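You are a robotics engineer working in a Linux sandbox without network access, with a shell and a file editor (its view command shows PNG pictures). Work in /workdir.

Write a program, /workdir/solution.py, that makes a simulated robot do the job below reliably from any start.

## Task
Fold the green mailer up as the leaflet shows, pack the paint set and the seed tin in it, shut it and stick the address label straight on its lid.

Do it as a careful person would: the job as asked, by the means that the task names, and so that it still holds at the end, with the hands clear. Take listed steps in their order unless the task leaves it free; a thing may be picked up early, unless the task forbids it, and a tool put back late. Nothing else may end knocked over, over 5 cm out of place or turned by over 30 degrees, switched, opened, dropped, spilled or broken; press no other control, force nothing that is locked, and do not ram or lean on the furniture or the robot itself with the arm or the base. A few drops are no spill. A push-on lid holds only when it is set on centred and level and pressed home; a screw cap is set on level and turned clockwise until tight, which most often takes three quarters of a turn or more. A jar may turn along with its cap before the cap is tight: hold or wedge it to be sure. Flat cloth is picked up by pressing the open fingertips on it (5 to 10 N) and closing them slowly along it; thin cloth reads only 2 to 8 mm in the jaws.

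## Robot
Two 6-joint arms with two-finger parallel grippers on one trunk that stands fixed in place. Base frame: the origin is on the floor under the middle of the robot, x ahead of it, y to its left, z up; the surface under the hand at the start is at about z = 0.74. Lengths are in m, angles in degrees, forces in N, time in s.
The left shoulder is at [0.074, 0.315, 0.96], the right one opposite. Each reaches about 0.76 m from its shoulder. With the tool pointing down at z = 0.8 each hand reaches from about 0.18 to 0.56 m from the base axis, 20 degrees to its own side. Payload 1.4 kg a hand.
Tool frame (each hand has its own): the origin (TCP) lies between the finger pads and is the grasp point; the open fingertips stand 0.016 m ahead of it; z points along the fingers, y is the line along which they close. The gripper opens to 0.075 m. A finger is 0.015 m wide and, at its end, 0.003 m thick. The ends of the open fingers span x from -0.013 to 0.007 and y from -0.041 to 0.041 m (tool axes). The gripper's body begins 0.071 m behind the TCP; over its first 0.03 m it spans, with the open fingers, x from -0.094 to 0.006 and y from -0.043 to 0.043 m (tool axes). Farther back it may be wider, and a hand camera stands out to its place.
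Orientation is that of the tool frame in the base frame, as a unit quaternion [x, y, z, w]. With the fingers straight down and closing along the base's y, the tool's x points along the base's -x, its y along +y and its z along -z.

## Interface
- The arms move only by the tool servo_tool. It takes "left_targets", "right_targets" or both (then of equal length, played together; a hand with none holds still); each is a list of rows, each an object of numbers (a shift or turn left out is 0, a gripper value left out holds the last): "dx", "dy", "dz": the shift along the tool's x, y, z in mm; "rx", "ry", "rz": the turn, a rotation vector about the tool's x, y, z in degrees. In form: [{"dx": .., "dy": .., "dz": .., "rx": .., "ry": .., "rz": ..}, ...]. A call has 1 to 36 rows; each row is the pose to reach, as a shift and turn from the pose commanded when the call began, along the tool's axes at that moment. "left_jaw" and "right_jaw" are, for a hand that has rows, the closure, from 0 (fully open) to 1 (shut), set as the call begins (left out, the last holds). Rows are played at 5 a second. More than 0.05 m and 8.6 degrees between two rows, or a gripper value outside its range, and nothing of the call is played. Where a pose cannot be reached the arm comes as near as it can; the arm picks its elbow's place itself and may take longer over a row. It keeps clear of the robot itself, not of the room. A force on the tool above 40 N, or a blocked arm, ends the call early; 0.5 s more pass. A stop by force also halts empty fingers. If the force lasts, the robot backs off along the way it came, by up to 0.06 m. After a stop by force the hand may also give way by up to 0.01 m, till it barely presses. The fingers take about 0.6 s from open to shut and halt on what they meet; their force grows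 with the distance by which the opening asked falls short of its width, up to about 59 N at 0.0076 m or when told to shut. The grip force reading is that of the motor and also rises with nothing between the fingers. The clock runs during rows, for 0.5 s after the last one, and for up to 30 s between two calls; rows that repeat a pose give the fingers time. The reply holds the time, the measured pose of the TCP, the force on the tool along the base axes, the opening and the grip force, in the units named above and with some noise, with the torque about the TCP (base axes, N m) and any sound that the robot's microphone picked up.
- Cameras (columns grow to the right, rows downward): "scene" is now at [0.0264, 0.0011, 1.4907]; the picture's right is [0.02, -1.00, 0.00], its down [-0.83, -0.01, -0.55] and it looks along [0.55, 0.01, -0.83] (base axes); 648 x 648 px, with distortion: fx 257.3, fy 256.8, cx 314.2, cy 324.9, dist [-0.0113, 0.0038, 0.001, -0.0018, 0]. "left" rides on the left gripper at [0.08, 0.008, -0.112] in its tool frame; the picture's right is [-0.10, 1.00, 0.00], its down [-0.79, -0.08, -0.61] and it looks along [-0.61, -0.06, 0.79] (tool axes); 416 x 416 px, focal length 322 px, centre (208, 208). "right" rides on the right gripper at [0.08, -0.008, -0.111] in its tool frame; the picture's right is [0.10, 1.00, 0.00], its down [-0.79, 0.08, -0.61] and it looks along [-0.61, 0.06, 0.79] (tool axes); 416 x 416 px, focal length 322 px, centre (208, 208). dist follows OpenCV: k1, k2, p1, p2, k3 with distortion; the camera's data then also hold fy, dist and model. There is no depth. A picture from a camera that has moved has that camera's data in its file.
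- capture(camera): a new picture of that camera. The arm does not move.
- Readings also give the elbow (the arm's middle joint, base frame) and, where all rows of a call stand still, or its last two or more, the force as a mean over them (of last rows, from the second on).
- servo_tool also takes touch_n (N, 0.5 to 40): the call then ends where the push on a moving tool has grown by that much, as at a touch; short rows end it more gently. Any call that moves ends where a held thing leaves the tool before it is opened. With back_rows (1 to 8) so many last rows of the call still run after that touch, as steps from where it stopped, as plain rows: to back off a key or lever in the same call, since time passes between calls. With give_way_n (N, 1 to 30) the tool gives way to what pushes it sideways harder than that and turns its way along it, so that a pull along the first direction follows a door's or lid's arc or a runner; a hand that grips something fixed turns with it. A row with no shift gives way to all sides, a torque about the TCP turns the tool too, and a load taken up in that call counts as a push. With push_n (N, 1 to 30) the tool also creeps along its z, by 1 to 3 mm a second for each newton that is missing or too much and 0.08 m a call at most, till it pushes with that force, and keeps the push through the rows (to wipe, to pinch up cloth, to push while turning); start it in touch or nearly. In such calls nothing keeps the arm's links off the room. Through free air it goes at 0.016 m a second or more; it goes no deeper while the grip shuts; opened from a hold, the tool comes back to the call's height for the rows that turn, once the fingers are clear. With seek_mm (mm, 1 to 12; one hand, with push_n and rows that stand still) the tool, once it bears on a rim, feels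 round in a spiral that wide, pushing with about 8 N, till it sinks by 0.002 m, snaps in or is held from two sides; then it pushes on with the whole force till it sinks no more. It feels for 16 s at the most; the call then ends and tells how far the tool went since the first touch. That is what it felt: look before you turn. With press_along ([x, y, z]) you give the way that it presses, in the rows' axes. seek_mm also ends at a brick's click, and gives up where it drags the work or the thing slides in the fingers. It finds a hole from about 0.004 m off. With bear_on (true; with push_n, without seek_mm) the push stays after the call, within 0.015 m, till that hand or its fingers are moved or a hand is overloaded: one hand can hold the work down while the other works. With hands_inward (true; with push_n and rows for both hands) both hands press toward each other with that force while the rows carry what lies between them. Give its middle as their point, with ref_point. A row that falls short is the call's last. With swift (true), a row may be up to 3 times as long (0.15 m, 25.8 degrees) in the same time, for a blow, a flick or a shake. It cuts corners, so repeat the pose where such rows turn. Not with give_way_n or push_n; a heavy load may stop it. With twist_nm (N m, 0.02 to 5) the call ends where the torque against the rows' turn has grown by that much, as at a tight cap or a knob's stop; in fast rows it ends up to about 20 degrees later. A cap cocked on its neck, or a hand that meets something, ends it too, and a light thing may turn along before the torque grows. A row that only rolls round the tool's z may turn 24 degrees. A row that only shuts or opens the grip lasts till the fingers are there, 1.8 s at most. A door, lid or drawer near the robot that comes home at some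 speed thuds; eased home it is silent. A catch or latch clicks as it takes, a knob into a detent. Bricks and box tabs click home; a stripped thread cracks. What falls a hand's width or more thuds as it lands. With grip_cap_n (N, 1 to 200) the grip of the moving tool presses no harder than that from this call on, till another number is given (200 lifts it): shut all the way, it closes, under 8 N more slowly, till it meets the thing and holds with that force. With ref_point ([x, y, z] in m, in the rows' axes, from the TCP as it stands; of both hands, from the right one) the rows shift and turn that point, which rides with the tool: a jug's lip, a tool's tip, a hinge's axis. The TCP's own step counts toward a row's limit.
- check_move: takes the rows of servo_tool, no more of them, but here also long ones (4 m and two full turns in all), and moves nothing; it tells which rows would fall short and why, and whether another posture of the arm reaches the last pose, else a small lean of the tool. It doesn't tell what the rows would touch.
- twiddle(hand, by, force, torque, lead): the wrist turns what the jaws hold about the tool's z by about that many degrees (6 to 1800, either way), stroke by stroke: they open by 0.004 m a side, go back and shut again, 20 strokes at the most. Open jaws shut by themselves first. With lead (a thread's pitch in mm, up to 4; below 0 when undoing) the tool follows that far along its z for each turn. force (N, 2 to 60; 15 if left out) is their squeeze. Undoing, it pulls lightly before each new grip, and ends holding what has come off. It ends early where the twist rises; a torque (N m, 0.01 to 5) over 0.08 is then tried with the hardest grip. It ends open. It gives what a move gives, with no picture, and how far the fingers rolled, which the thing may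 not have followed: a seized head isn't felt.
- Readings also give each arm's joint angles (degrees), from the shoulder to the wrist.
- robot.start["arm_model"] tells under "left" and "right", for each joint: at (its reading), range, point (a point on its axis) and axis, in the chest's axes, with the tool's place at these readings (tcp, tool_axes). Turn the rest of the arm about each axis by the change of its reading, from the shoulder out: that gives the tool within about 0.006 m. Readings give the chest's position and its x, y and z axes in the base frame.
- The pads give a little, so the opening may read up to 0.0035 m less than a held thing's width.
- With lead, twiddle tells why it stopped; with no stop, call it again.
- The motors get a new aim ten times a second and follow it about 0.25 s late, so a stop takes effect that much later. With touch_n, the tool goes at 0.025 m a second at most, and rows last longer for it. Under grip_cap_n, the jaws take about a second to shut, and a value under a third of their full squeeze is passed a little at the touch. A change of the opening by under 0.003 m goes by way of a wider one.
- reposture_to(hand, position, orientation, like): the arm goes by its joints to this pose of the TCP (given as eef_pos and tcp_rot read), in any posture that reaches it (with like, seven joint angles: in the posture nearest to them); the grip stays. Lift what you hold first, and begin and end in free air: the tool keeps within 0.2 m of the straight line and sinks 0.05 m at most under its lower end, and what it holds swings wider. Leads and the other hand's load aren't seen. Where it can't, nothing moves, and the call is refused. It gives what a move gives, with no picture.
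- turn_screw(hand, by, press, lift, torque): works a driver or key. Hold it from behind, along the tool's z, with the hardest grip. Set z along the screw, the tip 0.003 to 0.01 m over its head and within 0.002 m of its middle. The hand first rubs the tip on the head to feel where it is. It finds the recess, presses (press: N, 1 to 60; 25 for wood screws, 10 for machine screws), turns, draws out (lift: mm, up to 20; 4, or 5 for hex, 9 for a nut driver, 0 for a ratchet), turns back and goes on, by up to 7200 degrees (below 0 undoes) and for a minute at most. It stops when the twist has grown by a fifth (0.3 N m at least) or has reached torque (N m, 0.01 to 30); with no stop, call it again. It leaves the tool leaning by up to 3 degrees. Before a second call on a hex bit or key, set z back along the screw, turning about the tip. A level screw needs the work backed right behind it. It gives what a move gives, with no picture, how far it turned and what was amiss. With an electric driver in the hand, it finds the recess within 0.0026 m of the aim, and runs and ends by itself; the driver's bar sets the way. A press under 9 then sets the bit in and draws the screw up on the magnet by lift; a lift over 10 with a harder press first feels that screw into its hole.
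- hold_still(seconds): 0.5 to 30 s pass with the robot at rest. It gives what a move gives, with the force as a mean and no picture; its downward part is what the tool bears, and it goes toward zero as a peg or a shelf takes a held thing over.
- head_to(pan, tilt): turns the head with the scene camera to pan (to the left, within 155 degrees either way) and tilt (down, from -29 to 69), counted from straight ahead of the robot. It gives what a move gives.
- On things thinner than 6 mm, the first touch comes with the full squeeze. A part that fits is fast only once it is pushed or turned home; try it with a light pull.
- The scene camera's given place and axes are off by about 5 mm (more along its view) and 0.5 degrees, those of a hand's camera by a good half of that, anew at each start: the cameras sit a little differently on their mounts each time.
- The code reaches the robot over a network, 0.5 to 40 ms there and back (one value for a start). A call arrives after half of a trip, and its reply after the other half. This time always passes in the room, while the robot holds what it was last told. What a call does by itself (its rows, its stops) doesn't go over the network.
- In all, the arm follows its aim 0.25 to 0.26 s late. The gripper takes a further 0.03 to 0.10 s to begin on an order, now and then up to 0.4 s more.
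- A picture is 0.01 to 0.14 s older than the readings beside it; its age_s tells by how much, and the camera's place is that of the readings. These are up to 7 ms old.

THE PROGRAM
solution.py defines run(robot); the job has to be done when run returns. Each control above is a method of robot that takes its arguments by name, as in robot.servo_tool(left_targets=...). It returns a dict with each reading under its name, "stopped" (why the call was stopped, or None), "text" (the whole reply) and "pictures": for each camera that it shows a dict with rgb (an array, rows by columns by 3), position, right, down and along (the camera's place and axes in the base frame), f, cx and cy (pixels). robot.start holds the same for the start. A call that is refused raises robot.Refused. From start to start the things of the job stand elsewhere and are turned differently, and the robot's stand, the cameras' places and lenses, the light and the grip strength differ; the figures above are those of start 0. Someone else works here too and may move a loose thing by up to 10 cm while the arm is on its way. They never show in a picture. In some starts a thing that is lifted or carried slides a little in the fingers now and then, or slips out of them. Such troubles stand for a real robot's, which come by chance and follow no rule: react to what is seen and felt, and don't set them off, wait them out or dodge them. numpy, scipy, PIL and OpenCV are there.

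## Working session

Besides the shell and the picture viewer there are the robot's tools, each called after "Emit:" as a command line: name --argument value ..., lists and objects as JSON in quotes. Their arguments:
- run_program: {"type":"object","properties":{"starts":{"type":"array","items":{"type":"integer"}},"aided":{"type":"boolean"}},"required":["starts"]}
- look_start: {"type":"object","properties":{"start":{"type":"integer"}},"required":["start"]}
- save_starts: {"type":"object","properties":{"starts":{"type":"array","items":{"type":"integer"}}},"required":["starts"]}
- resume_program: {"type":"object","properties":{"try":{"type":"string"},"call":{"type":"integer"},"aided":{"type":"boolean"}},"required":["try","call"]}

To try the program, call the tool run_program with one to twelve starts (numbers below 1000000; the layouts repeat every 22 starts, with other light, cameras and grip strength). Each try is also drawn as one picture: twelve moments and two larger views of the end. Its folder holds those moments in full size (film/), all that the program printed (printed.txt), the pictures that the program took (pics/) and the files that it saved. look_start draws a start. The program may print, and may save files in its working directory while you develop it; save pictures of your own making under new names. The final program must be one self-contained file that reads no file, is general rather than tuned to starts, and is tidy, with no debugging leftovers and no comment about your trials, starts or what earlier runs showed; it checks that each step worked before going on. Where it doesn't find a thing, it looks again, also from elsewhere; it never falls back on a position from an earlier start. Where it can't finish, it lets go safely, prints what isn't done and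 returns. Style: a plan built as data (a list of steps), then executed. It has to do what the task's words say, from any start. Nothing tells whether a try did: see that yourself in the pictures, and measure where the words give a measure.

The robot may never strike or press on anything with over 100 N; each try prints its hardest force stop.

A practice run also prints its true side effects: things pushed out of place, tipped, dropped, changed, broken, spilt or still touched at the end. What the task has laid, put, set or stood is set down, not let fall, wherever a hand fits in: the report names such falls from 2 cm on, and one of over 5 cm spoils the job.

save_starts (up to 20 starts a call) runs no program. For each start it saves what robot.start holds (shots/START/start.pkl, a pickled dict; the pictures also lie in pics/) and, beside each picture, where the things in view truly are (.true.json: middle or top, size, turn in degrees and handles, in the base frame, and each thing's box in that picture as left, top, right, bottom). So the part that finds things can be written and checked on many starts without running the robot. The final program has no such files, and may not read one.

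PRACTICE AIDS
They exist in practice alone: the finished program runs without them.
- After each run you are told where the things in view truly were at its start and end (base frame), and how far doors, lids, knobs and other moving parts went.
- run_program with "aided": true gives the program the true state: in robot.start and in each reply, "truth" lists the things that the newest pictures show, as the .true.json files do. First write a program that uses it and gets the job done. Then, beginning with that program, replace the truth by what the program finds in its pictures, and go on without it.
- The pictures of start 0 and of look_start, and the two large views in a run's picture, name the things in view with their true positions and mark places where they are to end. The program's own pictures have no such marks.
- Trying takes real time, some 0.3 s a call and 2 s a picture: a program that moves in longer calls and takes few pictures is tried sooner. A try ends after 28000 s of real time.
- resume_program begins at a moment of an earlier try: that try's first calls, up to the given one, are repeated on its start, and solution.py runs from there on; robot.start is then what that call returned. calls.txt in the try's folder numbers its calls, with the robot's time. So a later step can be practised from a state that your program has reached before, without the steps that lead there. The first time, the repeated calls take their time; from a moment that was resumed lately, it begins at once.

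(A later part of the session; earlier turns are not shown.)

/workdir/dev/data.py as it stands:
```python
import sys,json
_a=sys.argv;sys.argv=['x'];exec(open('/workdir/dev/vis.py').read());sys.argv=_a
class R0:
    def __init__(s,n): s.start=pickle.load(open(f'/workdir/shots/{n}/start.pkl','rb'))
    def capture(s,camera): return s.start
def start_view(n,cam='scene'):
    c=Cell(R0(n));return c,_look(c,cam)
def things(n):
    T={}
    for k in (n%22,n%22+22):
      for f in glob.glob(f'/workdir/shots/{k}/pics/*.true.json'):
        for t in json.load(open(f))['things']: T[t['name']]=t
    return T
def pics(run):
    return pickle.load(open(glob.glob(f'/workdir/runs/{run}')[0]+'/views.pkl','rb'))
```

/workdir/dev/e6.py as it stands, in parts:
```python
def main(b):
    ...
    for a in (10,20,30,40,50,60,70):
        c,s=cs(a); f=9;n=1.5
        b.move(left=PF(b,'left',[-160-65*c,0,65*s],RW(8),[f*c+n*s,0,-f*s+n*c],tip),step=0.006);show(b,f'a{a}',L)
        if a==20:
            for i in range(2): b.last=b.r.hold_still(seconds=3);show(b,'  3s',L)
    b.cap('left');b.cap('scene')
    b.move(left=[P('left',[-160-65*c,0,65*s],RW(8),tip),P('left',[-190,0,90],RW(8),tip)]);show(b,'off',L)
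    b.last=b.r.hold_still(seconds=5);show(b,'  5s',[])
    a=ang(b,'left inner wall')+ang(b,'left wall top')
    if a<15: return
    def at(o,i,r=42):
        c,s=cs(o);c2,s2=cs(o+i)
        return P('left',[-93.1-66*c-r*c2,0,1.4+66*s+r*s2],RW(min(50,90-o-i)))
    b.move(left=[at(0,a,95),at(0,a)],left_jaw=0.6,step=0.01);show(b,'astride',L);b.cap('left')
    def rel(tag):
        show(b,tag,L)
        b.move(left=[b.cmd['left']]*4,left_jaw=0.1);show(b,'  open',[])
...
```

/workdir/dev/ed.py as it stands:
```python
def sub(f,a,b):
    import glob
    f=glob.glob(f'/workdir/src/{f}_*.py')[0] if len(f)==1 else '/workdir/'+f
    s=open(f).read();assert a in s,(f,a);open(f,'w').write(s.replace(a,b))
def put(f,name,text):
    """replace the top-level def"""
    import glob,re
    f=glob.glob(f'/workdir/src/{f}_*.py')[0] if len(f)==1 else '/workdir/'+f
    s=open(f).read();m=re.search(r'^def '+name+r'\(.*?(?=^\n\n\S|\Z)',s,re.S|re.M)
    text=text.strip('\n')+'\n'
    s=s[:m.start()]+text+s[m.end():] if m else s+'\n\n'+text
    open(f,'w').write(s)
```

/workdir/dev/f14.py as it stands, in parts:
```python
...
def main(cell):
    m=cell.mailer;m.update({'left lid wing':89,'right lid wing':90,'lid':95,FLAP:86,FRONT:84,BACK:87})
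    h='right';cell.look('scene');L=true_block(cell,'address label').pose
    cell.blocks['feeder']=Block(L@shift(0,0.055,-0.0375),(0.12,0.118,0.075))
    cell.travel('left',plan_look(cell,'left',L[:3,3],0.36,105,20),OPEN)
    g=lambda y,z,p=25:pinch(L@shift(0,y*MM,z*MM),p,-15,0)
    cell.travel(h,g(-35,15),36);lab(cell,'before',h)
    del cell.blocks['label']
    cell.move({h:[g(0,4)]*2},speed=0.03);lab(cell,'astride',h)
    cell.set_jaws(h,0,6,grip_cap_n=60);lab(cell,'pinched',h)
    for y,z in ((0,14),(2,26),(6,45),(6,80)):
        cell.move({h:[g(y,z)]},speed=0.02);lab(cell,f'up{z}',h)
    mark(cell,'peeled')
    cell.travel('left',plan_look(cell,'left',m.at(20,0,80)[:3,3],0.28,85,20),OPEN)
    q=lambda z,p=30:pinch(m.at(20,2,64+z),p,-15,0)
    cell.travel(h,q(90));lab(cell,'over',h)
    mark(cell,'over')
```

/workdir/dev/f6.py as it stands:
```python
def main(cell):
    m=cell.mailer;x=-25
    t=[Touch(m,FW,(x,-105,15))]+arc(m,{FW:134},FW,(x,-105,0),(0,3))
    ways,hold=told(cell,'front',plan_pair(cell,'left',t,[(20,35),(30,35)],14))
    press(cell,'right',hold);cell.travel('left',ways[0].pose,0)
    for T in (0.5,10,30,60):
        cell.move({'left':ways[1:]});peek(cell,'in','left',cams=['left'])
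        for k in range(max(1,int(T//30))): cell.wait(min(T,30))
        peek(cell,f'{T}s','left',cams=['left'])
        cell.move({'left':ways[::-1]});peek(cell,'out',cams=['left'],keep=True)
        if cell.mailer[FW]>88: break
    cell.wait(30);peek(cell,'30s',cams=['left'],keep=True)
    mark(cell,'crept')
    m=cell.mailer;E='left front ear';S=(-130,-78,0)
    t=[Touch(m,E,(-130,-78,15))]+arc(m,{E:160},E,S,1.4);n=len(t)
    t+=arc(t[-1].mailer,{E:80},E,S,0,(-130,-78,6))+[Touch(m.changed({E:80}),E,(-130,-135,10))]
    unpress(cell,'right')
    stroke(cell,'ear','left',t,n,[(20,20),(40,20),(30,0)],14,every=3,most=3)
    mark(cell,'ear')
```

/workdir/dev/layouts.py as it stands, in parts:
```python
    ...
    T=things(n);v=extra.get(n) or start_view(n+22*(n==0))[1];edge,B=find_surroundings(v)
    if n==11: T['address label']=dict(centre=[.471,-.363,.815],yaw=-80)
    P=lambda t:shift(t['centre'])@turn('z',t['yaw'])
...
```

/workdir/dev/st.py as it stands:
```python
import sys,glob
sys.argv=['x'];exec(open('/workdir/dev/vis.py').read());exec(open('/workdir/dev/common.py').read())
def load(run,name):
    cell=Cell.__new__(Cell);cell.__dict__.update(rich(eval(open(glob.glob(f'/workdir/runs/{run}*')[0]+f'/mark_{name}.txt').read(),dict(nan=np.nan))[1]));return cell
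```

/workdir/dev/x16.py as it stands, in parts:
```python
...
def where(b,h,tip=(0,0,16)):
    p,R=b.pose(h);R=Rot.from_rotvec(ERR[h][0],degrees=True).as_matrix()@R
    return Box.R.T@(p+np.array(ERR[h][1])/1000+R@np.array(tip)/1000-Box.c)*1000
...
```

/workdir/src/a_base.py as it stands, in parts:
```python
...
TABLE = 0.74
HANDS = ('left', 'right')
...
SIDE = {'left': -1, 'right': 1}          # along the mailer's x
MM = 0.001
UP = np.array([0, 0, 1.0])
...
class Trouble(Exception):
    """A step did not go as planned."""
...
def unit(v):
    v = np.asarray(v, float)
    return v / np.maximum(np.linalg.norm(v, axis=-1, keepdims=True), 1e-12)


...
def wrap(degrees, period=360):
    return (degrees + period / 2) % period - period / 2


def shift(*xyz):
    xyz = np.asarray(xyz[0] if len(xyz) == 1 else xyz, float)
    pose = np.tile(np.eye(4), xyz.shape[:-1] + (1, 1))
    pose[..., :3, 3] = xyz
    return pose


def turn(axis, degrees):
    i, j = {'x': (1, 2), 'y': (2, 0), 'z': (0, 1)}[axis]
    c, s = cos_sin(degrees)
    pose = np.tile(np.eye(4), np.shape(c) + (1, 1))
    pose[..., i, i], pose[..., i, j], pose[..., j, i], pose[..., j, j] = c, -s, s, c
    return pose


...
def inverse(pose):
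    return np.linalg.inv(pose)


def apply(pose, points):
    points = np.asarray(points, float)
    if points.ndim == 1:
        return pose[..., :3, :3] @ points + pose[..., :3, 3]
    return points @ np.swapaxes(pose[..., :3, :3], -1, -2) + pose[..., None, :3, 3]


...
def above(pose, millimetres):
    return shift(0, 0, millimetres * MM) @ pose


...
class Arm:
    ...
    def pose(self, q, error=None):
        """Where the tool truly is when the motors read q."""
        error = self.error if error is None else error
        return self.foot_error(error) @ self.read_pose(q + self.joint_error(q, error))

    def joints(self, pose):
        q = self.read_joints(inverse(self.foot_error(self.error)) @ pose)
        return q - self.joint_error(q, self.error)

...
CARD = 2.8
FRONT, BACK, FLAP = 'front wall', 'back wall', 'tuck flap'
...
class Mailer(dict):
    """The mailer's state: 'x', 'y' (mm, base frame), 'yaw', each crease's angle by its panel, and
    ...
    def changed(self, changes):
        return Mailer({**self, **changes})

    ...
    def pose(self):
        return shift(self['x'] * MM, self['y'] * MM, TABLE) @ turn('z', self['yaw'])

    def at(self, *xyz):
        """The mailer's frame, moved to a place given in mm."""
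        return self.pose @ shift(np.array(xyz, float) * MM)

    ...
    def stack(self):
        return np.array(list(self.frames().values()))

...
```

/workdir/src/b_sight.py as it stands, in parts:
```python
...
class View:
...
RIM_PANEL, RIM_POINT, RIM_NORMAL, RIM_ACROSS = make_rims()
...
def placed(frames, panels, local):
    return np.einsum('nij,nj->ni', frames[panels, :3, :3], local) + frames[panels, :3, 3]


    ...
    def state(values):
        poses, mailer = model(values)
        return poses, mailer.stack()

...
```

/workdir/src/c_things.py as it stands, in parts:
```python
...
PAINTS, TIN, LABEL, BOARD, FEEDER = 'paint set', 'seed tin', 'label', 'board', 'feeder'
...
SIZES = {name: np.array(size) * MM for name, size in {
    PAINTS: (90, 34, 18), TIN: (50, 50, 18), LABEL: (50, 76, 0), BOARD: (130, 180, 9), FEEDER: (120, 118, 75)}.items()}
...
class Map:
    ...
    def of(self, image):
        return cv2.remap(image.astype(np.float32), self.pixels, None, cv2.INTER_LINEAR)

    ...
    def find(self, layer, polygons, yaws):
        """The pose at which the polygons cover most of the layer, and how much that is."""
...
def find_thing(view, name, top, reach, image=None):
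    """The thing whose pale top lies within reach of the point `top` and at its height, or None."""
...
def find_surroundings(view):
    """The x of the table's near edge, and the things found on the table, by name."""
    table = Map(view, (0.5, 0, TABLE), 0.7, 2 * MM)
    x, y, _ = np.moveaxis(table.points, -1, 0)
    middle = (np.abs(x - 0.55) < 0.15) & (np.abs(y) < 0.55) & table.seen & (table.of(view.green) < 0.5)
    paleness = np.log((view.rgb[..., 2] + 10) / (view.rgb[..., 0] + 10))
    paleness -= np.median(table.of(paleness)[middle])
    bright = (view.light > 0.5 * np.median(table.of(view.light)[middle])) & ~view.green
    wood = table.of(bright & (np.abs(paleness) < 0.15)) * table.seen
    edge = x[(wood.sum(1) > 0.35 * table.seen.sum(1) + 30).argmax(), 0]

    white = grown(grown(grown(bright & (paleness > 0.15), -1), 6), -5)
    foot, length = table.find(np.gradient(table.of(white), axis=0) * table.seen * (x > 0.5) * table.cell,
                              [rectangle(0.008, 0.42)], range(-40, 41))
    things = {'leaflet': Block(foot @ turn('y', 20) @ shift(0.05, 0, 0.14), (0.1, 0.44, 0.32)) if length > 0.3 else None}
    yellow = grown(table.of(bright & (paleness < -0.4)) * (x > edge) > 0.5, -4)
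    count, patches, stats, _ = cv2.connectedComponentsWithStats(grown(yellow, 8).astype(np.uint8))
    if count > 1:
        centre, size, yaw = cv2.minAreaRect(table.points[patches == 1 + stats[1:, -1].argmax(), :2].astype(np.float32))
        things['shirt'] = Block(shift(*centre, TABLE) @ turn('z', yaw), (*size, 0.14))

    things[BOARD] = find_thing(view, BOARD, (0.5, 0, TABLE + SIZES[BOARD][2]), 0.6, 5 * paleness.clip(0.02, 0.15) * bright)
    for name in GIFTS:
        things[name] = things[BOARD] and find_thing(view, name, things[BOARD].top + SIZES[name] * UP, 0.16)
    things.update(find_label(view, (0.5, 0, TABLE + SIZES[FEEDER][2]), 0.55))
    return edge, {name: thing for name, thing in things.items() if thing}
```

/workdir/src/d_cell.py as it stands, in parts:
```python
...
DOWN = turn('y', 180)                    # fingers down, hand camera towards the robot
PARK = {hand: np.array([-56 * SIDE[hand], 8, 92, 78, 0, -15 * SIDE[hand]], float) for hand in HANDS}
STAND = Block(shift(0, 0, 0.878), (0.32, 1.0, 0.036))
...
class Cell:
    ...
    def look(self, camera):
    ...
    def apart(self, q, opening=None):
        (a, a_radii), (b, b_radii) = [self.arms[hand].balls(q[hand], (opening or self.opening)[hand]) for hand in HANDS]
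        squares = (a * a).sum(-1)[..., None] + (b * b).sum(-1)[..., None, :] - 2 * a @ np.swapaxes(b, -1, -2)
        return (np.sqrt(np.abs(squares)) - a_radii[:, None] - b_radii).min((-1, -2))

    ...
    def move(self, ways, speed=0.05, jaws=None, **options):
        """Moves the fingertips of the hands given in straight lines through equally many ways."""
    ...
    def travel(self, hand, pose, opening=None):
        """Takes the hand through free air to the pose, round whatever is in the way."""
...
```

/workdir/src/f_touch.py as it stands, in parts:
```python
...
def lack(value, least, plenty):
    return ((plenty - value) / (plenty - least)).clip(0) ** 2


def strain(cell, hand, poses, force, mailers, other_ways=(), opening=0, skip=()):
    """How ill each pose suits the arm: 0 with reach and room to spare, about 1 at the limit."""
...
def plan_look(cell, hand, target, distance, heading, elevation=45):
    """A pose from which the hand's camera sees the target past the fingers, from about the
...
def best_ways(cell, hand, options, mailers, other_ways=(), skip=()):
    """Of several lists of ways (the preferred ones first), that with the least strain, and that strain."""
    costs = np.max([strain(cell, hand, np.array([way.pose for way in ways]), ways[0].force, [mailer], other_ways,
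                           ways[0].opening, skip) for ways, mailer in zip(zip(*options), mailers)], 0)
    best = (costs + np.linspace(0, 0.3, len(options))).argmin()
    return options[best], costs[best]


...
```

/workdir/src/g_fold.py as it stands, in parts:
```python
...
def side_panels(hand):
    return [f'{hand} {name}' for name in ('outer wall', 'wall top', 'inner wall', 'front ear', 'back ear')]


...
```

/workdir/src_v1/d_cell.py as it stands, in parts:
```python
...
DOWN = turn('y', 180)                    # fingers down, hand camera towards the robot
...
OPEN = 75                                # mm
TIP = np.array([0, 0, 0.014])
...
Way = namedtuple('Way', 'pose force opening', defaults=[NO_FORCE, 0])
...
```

```bash
cd /workdir && python3 - <<'E'
import sys,re;sys.path.insert(0,'dev')
from ed import *
sub('d',"8, 92, 78, 0, -15 * SIDE","9, 91, 78, 0, -16 * SIDE")
sub('c','''    middle = (np.abs(x - 0.55) < 0.15) & (np.abs(y) < 0.55) & table.seen & (table.of(view.green) < 0.5)
''','''    bare = (np.abs(y) < 0.55) & (table.of(view.green + view.hidden) < 0.5)
    middle = bare & (np.abs(x - 0.55) < 0.15)
''')
sub('c','''    wood = table.of(bright & (np.abs(paleness) < 0.15)) * table.seen
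    edge = x[(wood.sum(1) > 0.35 * table.seen.sum(1) + 30).argmax(), 0]
''','''    wood = (table.of(bright & (np.abs(paleness) < 0.15)) - 0.5) * bare * (x < 0.6)
    edge = x[np.cumsum(wood.sum(1)).argmin(), 0]
''')
sub('dev/layouts.py',"    if n==11:","    edge={6:.2}.get(n,edge)\n    if n==11:")
E
python3 dev/layouts.py | cut -c1-22 | paste - - - -
cat > src/g_slide.py <<'E'


# -------------------------------------------------------------------------------------- sliding

PLACES = {'x': np.arange(250, 631, 10), 'y': np.arange(-240, 301, 10), 'yaw': np.arange(-180, 180, 5)}
SLIDING_SPOTS = [(s * x, y) for s in (1, -1) for x, y in (
    (125, 20), (125, -20), (190, 0), (50, 0), (50, -88), (50, 88), (45, 150), (45, 200), (35, 255))]


def clearances(cell):
    """For all PLACES of the mailer: how far it stays from other things, and its weight from the table's edge."""
    points = placed(cell.mailer.stack(), RIM_PANEL, RIM_POINT)[::3]
    points = apply(turn('z', PLACES['yaw']) @ inverse(cell.mailer.pose), points)[..., :2] / MM
    steps = np.arange(-600, 1000, 5)
    floor = np.stack(np.meshgrid(steps * MM, steps * MM, TABLE + 5 * MM, indexing='ij'), -1)[:, :, 0]
    free = np.min([block.distance(floor) for name, block in cell.blocks.items() if not packed(cell, name)], 0)
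    rows, columns = [((PLACES[key] - steps[0]) // 5) for key in 'xy']
    room = np.stack([np.min([free[np.ix_(rows + i, columns + j)] for i, j in np.round(turned / 5).astype(int)], 0)
                     for turned in points], -1)
    return room, np.broadcast_to((PLACES['x'][:, None, None] + points[..., 0].mean(1)) * MM - cell.table_edge, room.shape)


def find_path(cell, goal):
    """States of the mailer on the roomiest way over the table to the goal."""
    def index(mailer):
        return np.array([np.abs(wrap(values - mailer[key], 360 if key == 'yaw' else 1e4)).argmin() for key, values in PLACES.items()])

    room, footing = clearances(cell)
    toll = 3 * lack(room, 0.01, 0.035) + 30 * lack(room, -0.003, 0.008) + 10 * lack(footing, 0.04, 0.08)
    toll[[0, -1]] = toll[:, [0, -1]] = 1e6
    moves = np.indices((3, 3, 3)).reshape(3, -1).T - 1
    lengths = np.linalg.norm(moves * (1, 1, 1.5), axis=1)
    to_go, last = np.full(toll.shape, 1e12), None
    to_go[tuple(index(goal))] = 0
    while not np.array_equal(to_go, last):
        last, to_go = to_go, np.minimum(to_go, grey_erosion(to_go, structure=-lengths.reshape(3, 3, 3), mode='wrap') + toll)
    trail = [index(cell.mailer)]
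    while to_go[tuple(trail[-1] % toll.shape)] > 0:
        trail.append(trail[-1] + moves[(to_go[tuple(((trail[-1] + moves) % toll.shape).T)] + np.where(lengths, lengths, np.inf)).argmin()])
    path = np.array([[values[0] + i * (values[1] - values[0]) for i, values in zip(place, PLACES.values())] for place in trail], float)
    ends = [(mailer['x'], mailer['y'], near[2] + wrap(mailer['yaw'] - near[2])) for mailer, near in ((cell.mailer, path[0]), (goal, path[-1]))]
    path = uniform_filter1d(np.vstack([[ends[0]] * 3, path[1:-1], [ends[1]] * 3]), 5, axis=0, mode='nearest')
    return [cell.mailer.changed(dict(zip(PLACES, place))) for place in path]


def plan_sliding(cell, path):
    """For each hand, the poses in which its fingertips take the mailer farthest along the path."""
    mailer, options = cell.mailer, {}
    spots = np.array([(s * 50, 10, 64) for s in (1, -1)] if mailer['lid'] > 80 else [(*spot, CARD) for spot in SLIDING_SPOTS]) * MM
    spots = spots[mailer.distance(apply(mailer.pose, spots)) < (8 if mailer['lid'] > 80 else 3) * MM]
    for hand, arm in cell.arms.items():
        options[hand] = []
        for spot in spots:
            tips = np.array([apply(state.pose, spot) for state in path])
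            x, y, _ = (tips - arm.foot[:3, 3]).T
            for tilt in (20, 10, 30, 40, 50):
                poses = shift(tips) @ turn('z', np.degrees(np.arctan2(y, x))) @ DOWN @ turn('y', -tilt) @ shift(0, 0, -16 * MM)
                along = np.array([strain(cell, hand, pose[None], -5 * UP, [state])[0] for pose, state in zip(poses, path)])
                count = np.cumprod((along < 1.2) & (tips[:, 0] > cell.table_edge + 0.02)).sum()
                if count > 1:
                    options[hand].append((poses[:count], spot, along[:count].max()))
    pairs = [(min(len(a), len(b)) * min(np.linalg.norm(a_spot - b_spot) / 0.2, 1) - a_cost - b_cost, a, b)
             for a, a_spot, a_cost in options['left'] for b, b_spot, b_cost in options['right']
             if np.linalg.norm(a_spot - b_spot) > 0.09]
    best = {hand: [] for hand in HANDS}
    for worth, *poses in sorted(pairs, key=lambda pair: -pair[0])[:200]:
        count = min(map(len, poses))
        if best['left'] is not None and len(best['left']) > max(worth, 1):
            break
        count = np.cumprod(cell.apart({hand: cell.arms[hand].joints(p[:count]) for hand, p in zip(HANDS, poses)},
                                      dict.fromkeys(HANDS, 0)) > 0.025).sum()
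        if count > len(best['left']):
            best = {hand: p[:count] for hand, p in zip(HANDS, poses)}
    if len(best['left']) < 2:
        raise Trouble('the hands find no place from which to slide the mailer')
    return best


def slide(cell, goal):
    """Slides the mailer over the table to the goal, stroke by stroke, under a fingertip of each hand."""
    for _ in range(10):
        if np.hypot(goal['x'] - cell.mailer['x'], goal['y'] - cell.mailer['y']) < 10 and abs(wrap(goal['yaw'] - cell.mailer['yaw'])) < 4:
            return
        path = find_path(cell, goal)
        poses, ways = plan_sliding(cell, path), {}
        for hand in HANDS:
            pulls = 2.8 * unit(np.gradient(apply(poses[hand], TIP), axis=0))
            ways[hand] = [Way(poses[hand][0]), Way(poses[hand][0], -5 * UP), *map(Way, poses[hand], pulls - 5 * UP)]
        cell.travel_both({hand: above(poses[hand][0], 20) for hand in HANDS})
        cell.move(ways, speed=0.06)
        cell.move({hand: [cell.pose(hand), above(cell.pose(hand), 30)] for hand in HANDS})
        cell.mailer = path[len(poses['left']) - 1]
        observe(cell)
    raise Trouble('the mailer does not follow the fingers')
E
sed -i "s/if best\['left'\] is not None and len/if len/" src/g_slide.py
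cat > src/h_pack.py <<'E'


# -------------------------------------------------------------------------------------- packing

BERTH = {PAINTS: -42, TIN: 36}           # along the mailer's x


def packed(cell, name):
    """Whether the thing was last seen on the floor of the box."""
    return name in cell.packed


def look_for(cell, hand, target, find):
    """Looks at the target with the hand's camera, from one side after another, till `find` gives something."""
    for distance, heading, elevation in ((0.27, 180, 70), (0.36, 180, 60), (0.36, 110, 55), (0.36, -110, 55)):
        with suppress(Trouble):
            cell.travel(hand, plan_look(cell, hand, target, distance, heading, elevation), OPEN)
            if found := find(cell.look(hand)):
                return found
    return None


def find_gift(cell, name, near, reach, view):
    """The thing, on the floor of the box, on the board or on the table, near a point."""
    def top(point):
        if np.all(np.abs(apply(inverse(cell.mailer.pose), point)[:2]) < (0.09, 0.06)):
            return np.r_[point[:2], TABLE + CARD * MM + SIZES[name][2]]
        board = cell.blocks[BOARD]
        return np.r_[point[:2], (board.top[2] if board.distance(np.r_[point[:2], TABLE + MM]) <= 0 else TABLE) + SIZES[name][2]]

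    thing = find_thing(view, name, top(near), reach)
    return thing and find_thing(view, name, top(thing.top), 0.02)


def locate(cell, hand, name):
    """Looks for the thing where it was last seen, then on the board, in the box and between them."""
    board, box = cell.blocks[BOARD].top, cell.mailer.pose[:3, 3]
    for near in [cell.blocks[name].top] * (name in cell.blocks) + [board, box, (board + box) / 2] if name in cell.blocks else [board, box, (board + box) / 2]:
        if thing := look_for(cell, hand, near, partial(find_gift, cell, name, near, 0.15)):
            cell.blocks[name] = thing
            return
    raise Trouble(f'the {name} is not in sight')


def grasp(middle, tilt, lean=0):
    """The tool's pose with its pads on both sides of a thing, leaning back along the thing's x."""
    return middle @ shift(0, 0, 2.5 * MM) @ turn('x', lean) @ DOWN @ turn('y', -tilt) @ shift(MM, 0, -9 * MM)


def plan_packing(cell, hand, name, pose):
    """The ways to take hold of the thing at this pose and to set it down in the box, and the worst strain."""
    mailer, (_, width, height) = cell.mailer, SIZES[name] / MM
    turns, places = ((0, 180), (3, 5)) if name == PAINTS else (range(0, 360, 15), (4, 12, 20))
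    plans = []
    for tilt in range(25, 56, 5):
        picks = [[Way(above(grasp(pose @ turn('z', yaw), tilt, lean), abs(lean) / 3), opening=OPEN)]
                 for lean in (0, 5, -5, 10, -10) for yaw in turns]
        drops = [[Way(above(grasp(mailer.at(BERTH[name], y, CARD + height / 2) @ turn('z', 90 + yaw), tilt), z), opening=width + 10)
                  for z in (85, 40, 0)] for yaw in (0, -10, 10) for y in places]
        (pick,), pick_cost = best_ways(cell, hand, picks, [mailer], skip=(name, BOARD))
        drop, drop_cost = best_ways(cell, hand, drops, [mailer] * 3, skip=(name,))
        plans.append((pick, drop, max(pick_cost, drop_cost)))
    return min(plans, key=lambda plan: plan[2] + 2 * abs(plan[0].pose[2, 1]))
E
cat > src/j_label.py <<'E'


# ------------------------------------------------------------------------------------ labelling

LABEL_PLACE = np.array([20, 2, 64])      # of its middle, on the shut box


def pinch(label, pitch, slant, roll):
    """The tool's pose with the label's near end between the fingertips, which slope down by `pitch`."""
    return (label @ shift(0, -32 * MM, 0) @ turn('x', -pitch) @ turn('z', slant)
            @ turn('x', -90) @ turn('z', roll) @ shift(0, 0, -8 * MM))


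def laid(mailer, slope, back=0, height=0):
    """For `pinch`: the label with its far edge at its place on the lid and its near end up by `slope`."""
    return (mailer.at(*LABEL_PLACE + (0, 36 - back, height)) @ turn('x', -slope) @ shift(0, -70 * MM, 0)
            @ turn('x', slope) @ shift(0, 32 * MM, 0))


def plan_labelling(cell, hand):
    """The ways to the label's jutting end, those on which it is laid on the lid, and the worst strain."""
    label, mailer, plans = cell.blocks[LABEL].pose, cell.mailer, []
    for roll in (0, 180):
        for slant in range(-50, 51, 10):
            picks = [[Way(pinch(label @ shift(0, y * MM, z * MM), pitch, slant, roll), opening=36) for y, z in ((-35, 18), (0, 7), (6, 70))]
                     for pitch in (25, 20, 30, 15, 35)]
            lays = [[Way(pinch(laid(mailer, *stage), pitch, slant, roll), opening=10) for stage in ((pitch + 5, 0, 30), (10,), (10, 35))]
                    for pitch in (30, 35, 40)]
            pick, pick_cost = best_ways(cell, hand, picks, [mailer] * 3, skip=(LABEL, FEEDER))
            lay, lay_cost = best_ways(cell, hand, lays, [mailer] * 3)
            plans.append((pick, lay, max(pick_cost, lay_cost) + (slant / 70) ** 2))
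    return min(plans, key=lambda plan: plan[2])
E
cat > dev/t22.py <<'E'
exec(open('/workdir/dev/st.py').read())
plan_pair=_pp
cell=load('024','cal');cell.locked=set();cell.packed=set()
for a in cell.arms.values(): a.error*=0
cell.blocks={k:cell.blocks[k] for k in ('stand','mast')}
L='left';R='right'
def sd(h,*a): return dict(zip(side_panels(h),a))
S=[(prise_wing,(L,),{'left lid wing':25}),(crease_front,(L,),{FRONT:36}),(raise_back,(L,),{BACK:45}),(stand_front,(L,),{FRONT:83}),(stand_back,(L,),{BACK:83,'lid':4}),
(fold_ear,(L,BACK),{'left back ear':82}),(fold_ear,(L,FRONT),{'left front ear':82,'right back ear':82,'right front ear':82}),(prise_side,(L,),{'left inner wall':20,'right inner wall':20}),(raise_side,(L,),sd(L,50,37,27)),(roll_side,(L,),sd(L,90,84,96,90,90)),(seat_side,(L,),sd(R,50,37,27)),(roll_side,(R,),sd(R,90,84,96,90,90)),
(fold_wing,(L,),{'left lid wing':87,'right lid wing':87}),(fold_flap,(L,),{FLAP:52,'lid':0}),(lower_lid,(L,),{'lid':48}),(tuck_flap,(L,),{FLAP:97,'lid':72}),(press_lid,(L,),{})]
import os
k=int(os.environ['K'])
G=[(x,0,-90) for x in (320,350,380,410,440,470)]+[(410,y,-90) for y in (-100,-50,50,100)]+[(410,0,a) for a in (-105,-75)]
if k==0: print(G)
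m=Mailer()
for i,(f,a,r) in enumerate(S):
    if i%2==k:
        out=[];t=time.time()
        for x,y,yaw in G:
            cell.mailer=m.changed(dict(x=x-60*(i==0 and x==410 and (y or yaw!=-90) !=0),y=y,yaw=yaw));out.append(next(f(cell,*a)))
        print(i,f'{f.__name__:13}',' '.join(f'{min(c,99):4.1f}' for c in out),f'{(time.time()-t)/len(G):.1f}s',flush=True)
    m=m.changed(r)
E
(K=0 OMP_NUM_THREADS=1 python3 dev/t22.py & K=1 OMP_NUM_THREADS=1 python3 dev/t22.py; wait) | sort -n
```

```text
0 0.24 [760.  34.] boa	1 0.24 [754.  82.] boa	2 0.29 [822.  66.] boa	3 0.25 [742.  22.] boa
4 0.19 [714.  56.] boa	5 0.23 [764.  36.] boa	6 0.2 [744.   2.] boar	7 0.29 [800.  89.] boa
8 0.29 [776.  80.] boa	9 0.24 [748. 165.] boa	10 0.19 [694. -82.] bo	11 0.28 [794.   4.] bo
12 0.34 [834. -92.] bo	13 0.24 [754.  72.] bo	14 0.23 [734.  74.] bo	15 0.19 [698.  76.] bo
16 0.28 [784.  70.] bo	17 0.29 [794.  26.] bo	18 0.2 [708. 126.] boa	19 0.19 [704. -46.] bo
20 0.24 [716. 256.] bo	21 0.28 [794. -65.] bo		
0 prise_wing     0.2  0.3  0.5  0.8  1.2  1.8  0.4  0.3  0.4  0.7  0.5  0.6 0.4s
[(320, 0, -90), (350, 0, -90), (380, 0, -90), (410, 0, -90), (440, 0, -90), (470, 0, -90), (410, -100, -90), (410, -50, -90), (410, 50, -90), (410, 100, -90), (410, 0, -105), (410, 0, -75)]
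1 crease_front   1.3  1.3  1.4  1.4  2.2  2.5  1.4  1.4  1.4  1.8  3.6  1.3 4.2s
2 raise_back     1.4  1.4  1.5  1.5  2.5  2.8  1.6  1.5  1.5  1.7  4.0  1.4 7.5s
3 stand_front    3.1  0.8  0.3  0.2  0.2  0.3  0.2  0.2  0.2  0.4  0.1  0.3 5.5s
4 stand_back     0.5  0.5  0.9  1.0  1.7  2.0  1.0  0.9  1.4  2.0  2.4  0.5 8.7s
5 fold_ear       0.7  0.7  0.7  0.7  0.7  0.7  0.7  0.7  0.7  0.7  0.7  0.7 8.0s
6 fold_ear       0.3  0.3  0.2  0.2  0.3  0.4  0.2  0.2  0.3  0.3  0.1  0.5 8.8s
7 prise_side     0.0  0.0  0.1  0.1  0.2  0.3  0.1  0.1  0.1  0.2  0.2  0.3 0.6s
8 raise_side     0.3  0.4  0.5  0.5  0.6  0.7  0.4  0.5  0.6  0.7  0.5  0.6 6.4s
9 roll_side      3.5  1.7  0.6  0.5  0.5  0.5  0.5  0.5  1.5 99.0 99.0  1.7 0.0s
11 roll_side      3.0  1.5  1.4  1.3  1.3  1.3  1.4  1.4  1.4  1.3  1.5  1.1 0.3s
13 fold_flap     99.0 99.0 99.0  1.3  0.9  0.6  0.8  1.2  1.1  1.1 99.0 99.0 0.1s
15 tuck_flap      0.2  0.2  0.2  0.2  0.2  0.4  0.2  0.2  0.2  0.3  0.2  0.3 3.1sTraceback (most recent call last):
  File "/workdir/dev/t22.py", line 20, in <module>
    cell.mailer=m.changed(dict(x=x-60*(i==0 and x==410 and (y or yaw!=-90) !=0),y=y,yaw=yaw));out.append(next(f(cell,*a)))
                                                                                                         ~~~~^^^^^^^^^^^^
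  File "<string>", line 1377, in seat_side
AttributeError: 'Cell' object has no attribute 'clicks'. Did you mean: 'blocks'?
```

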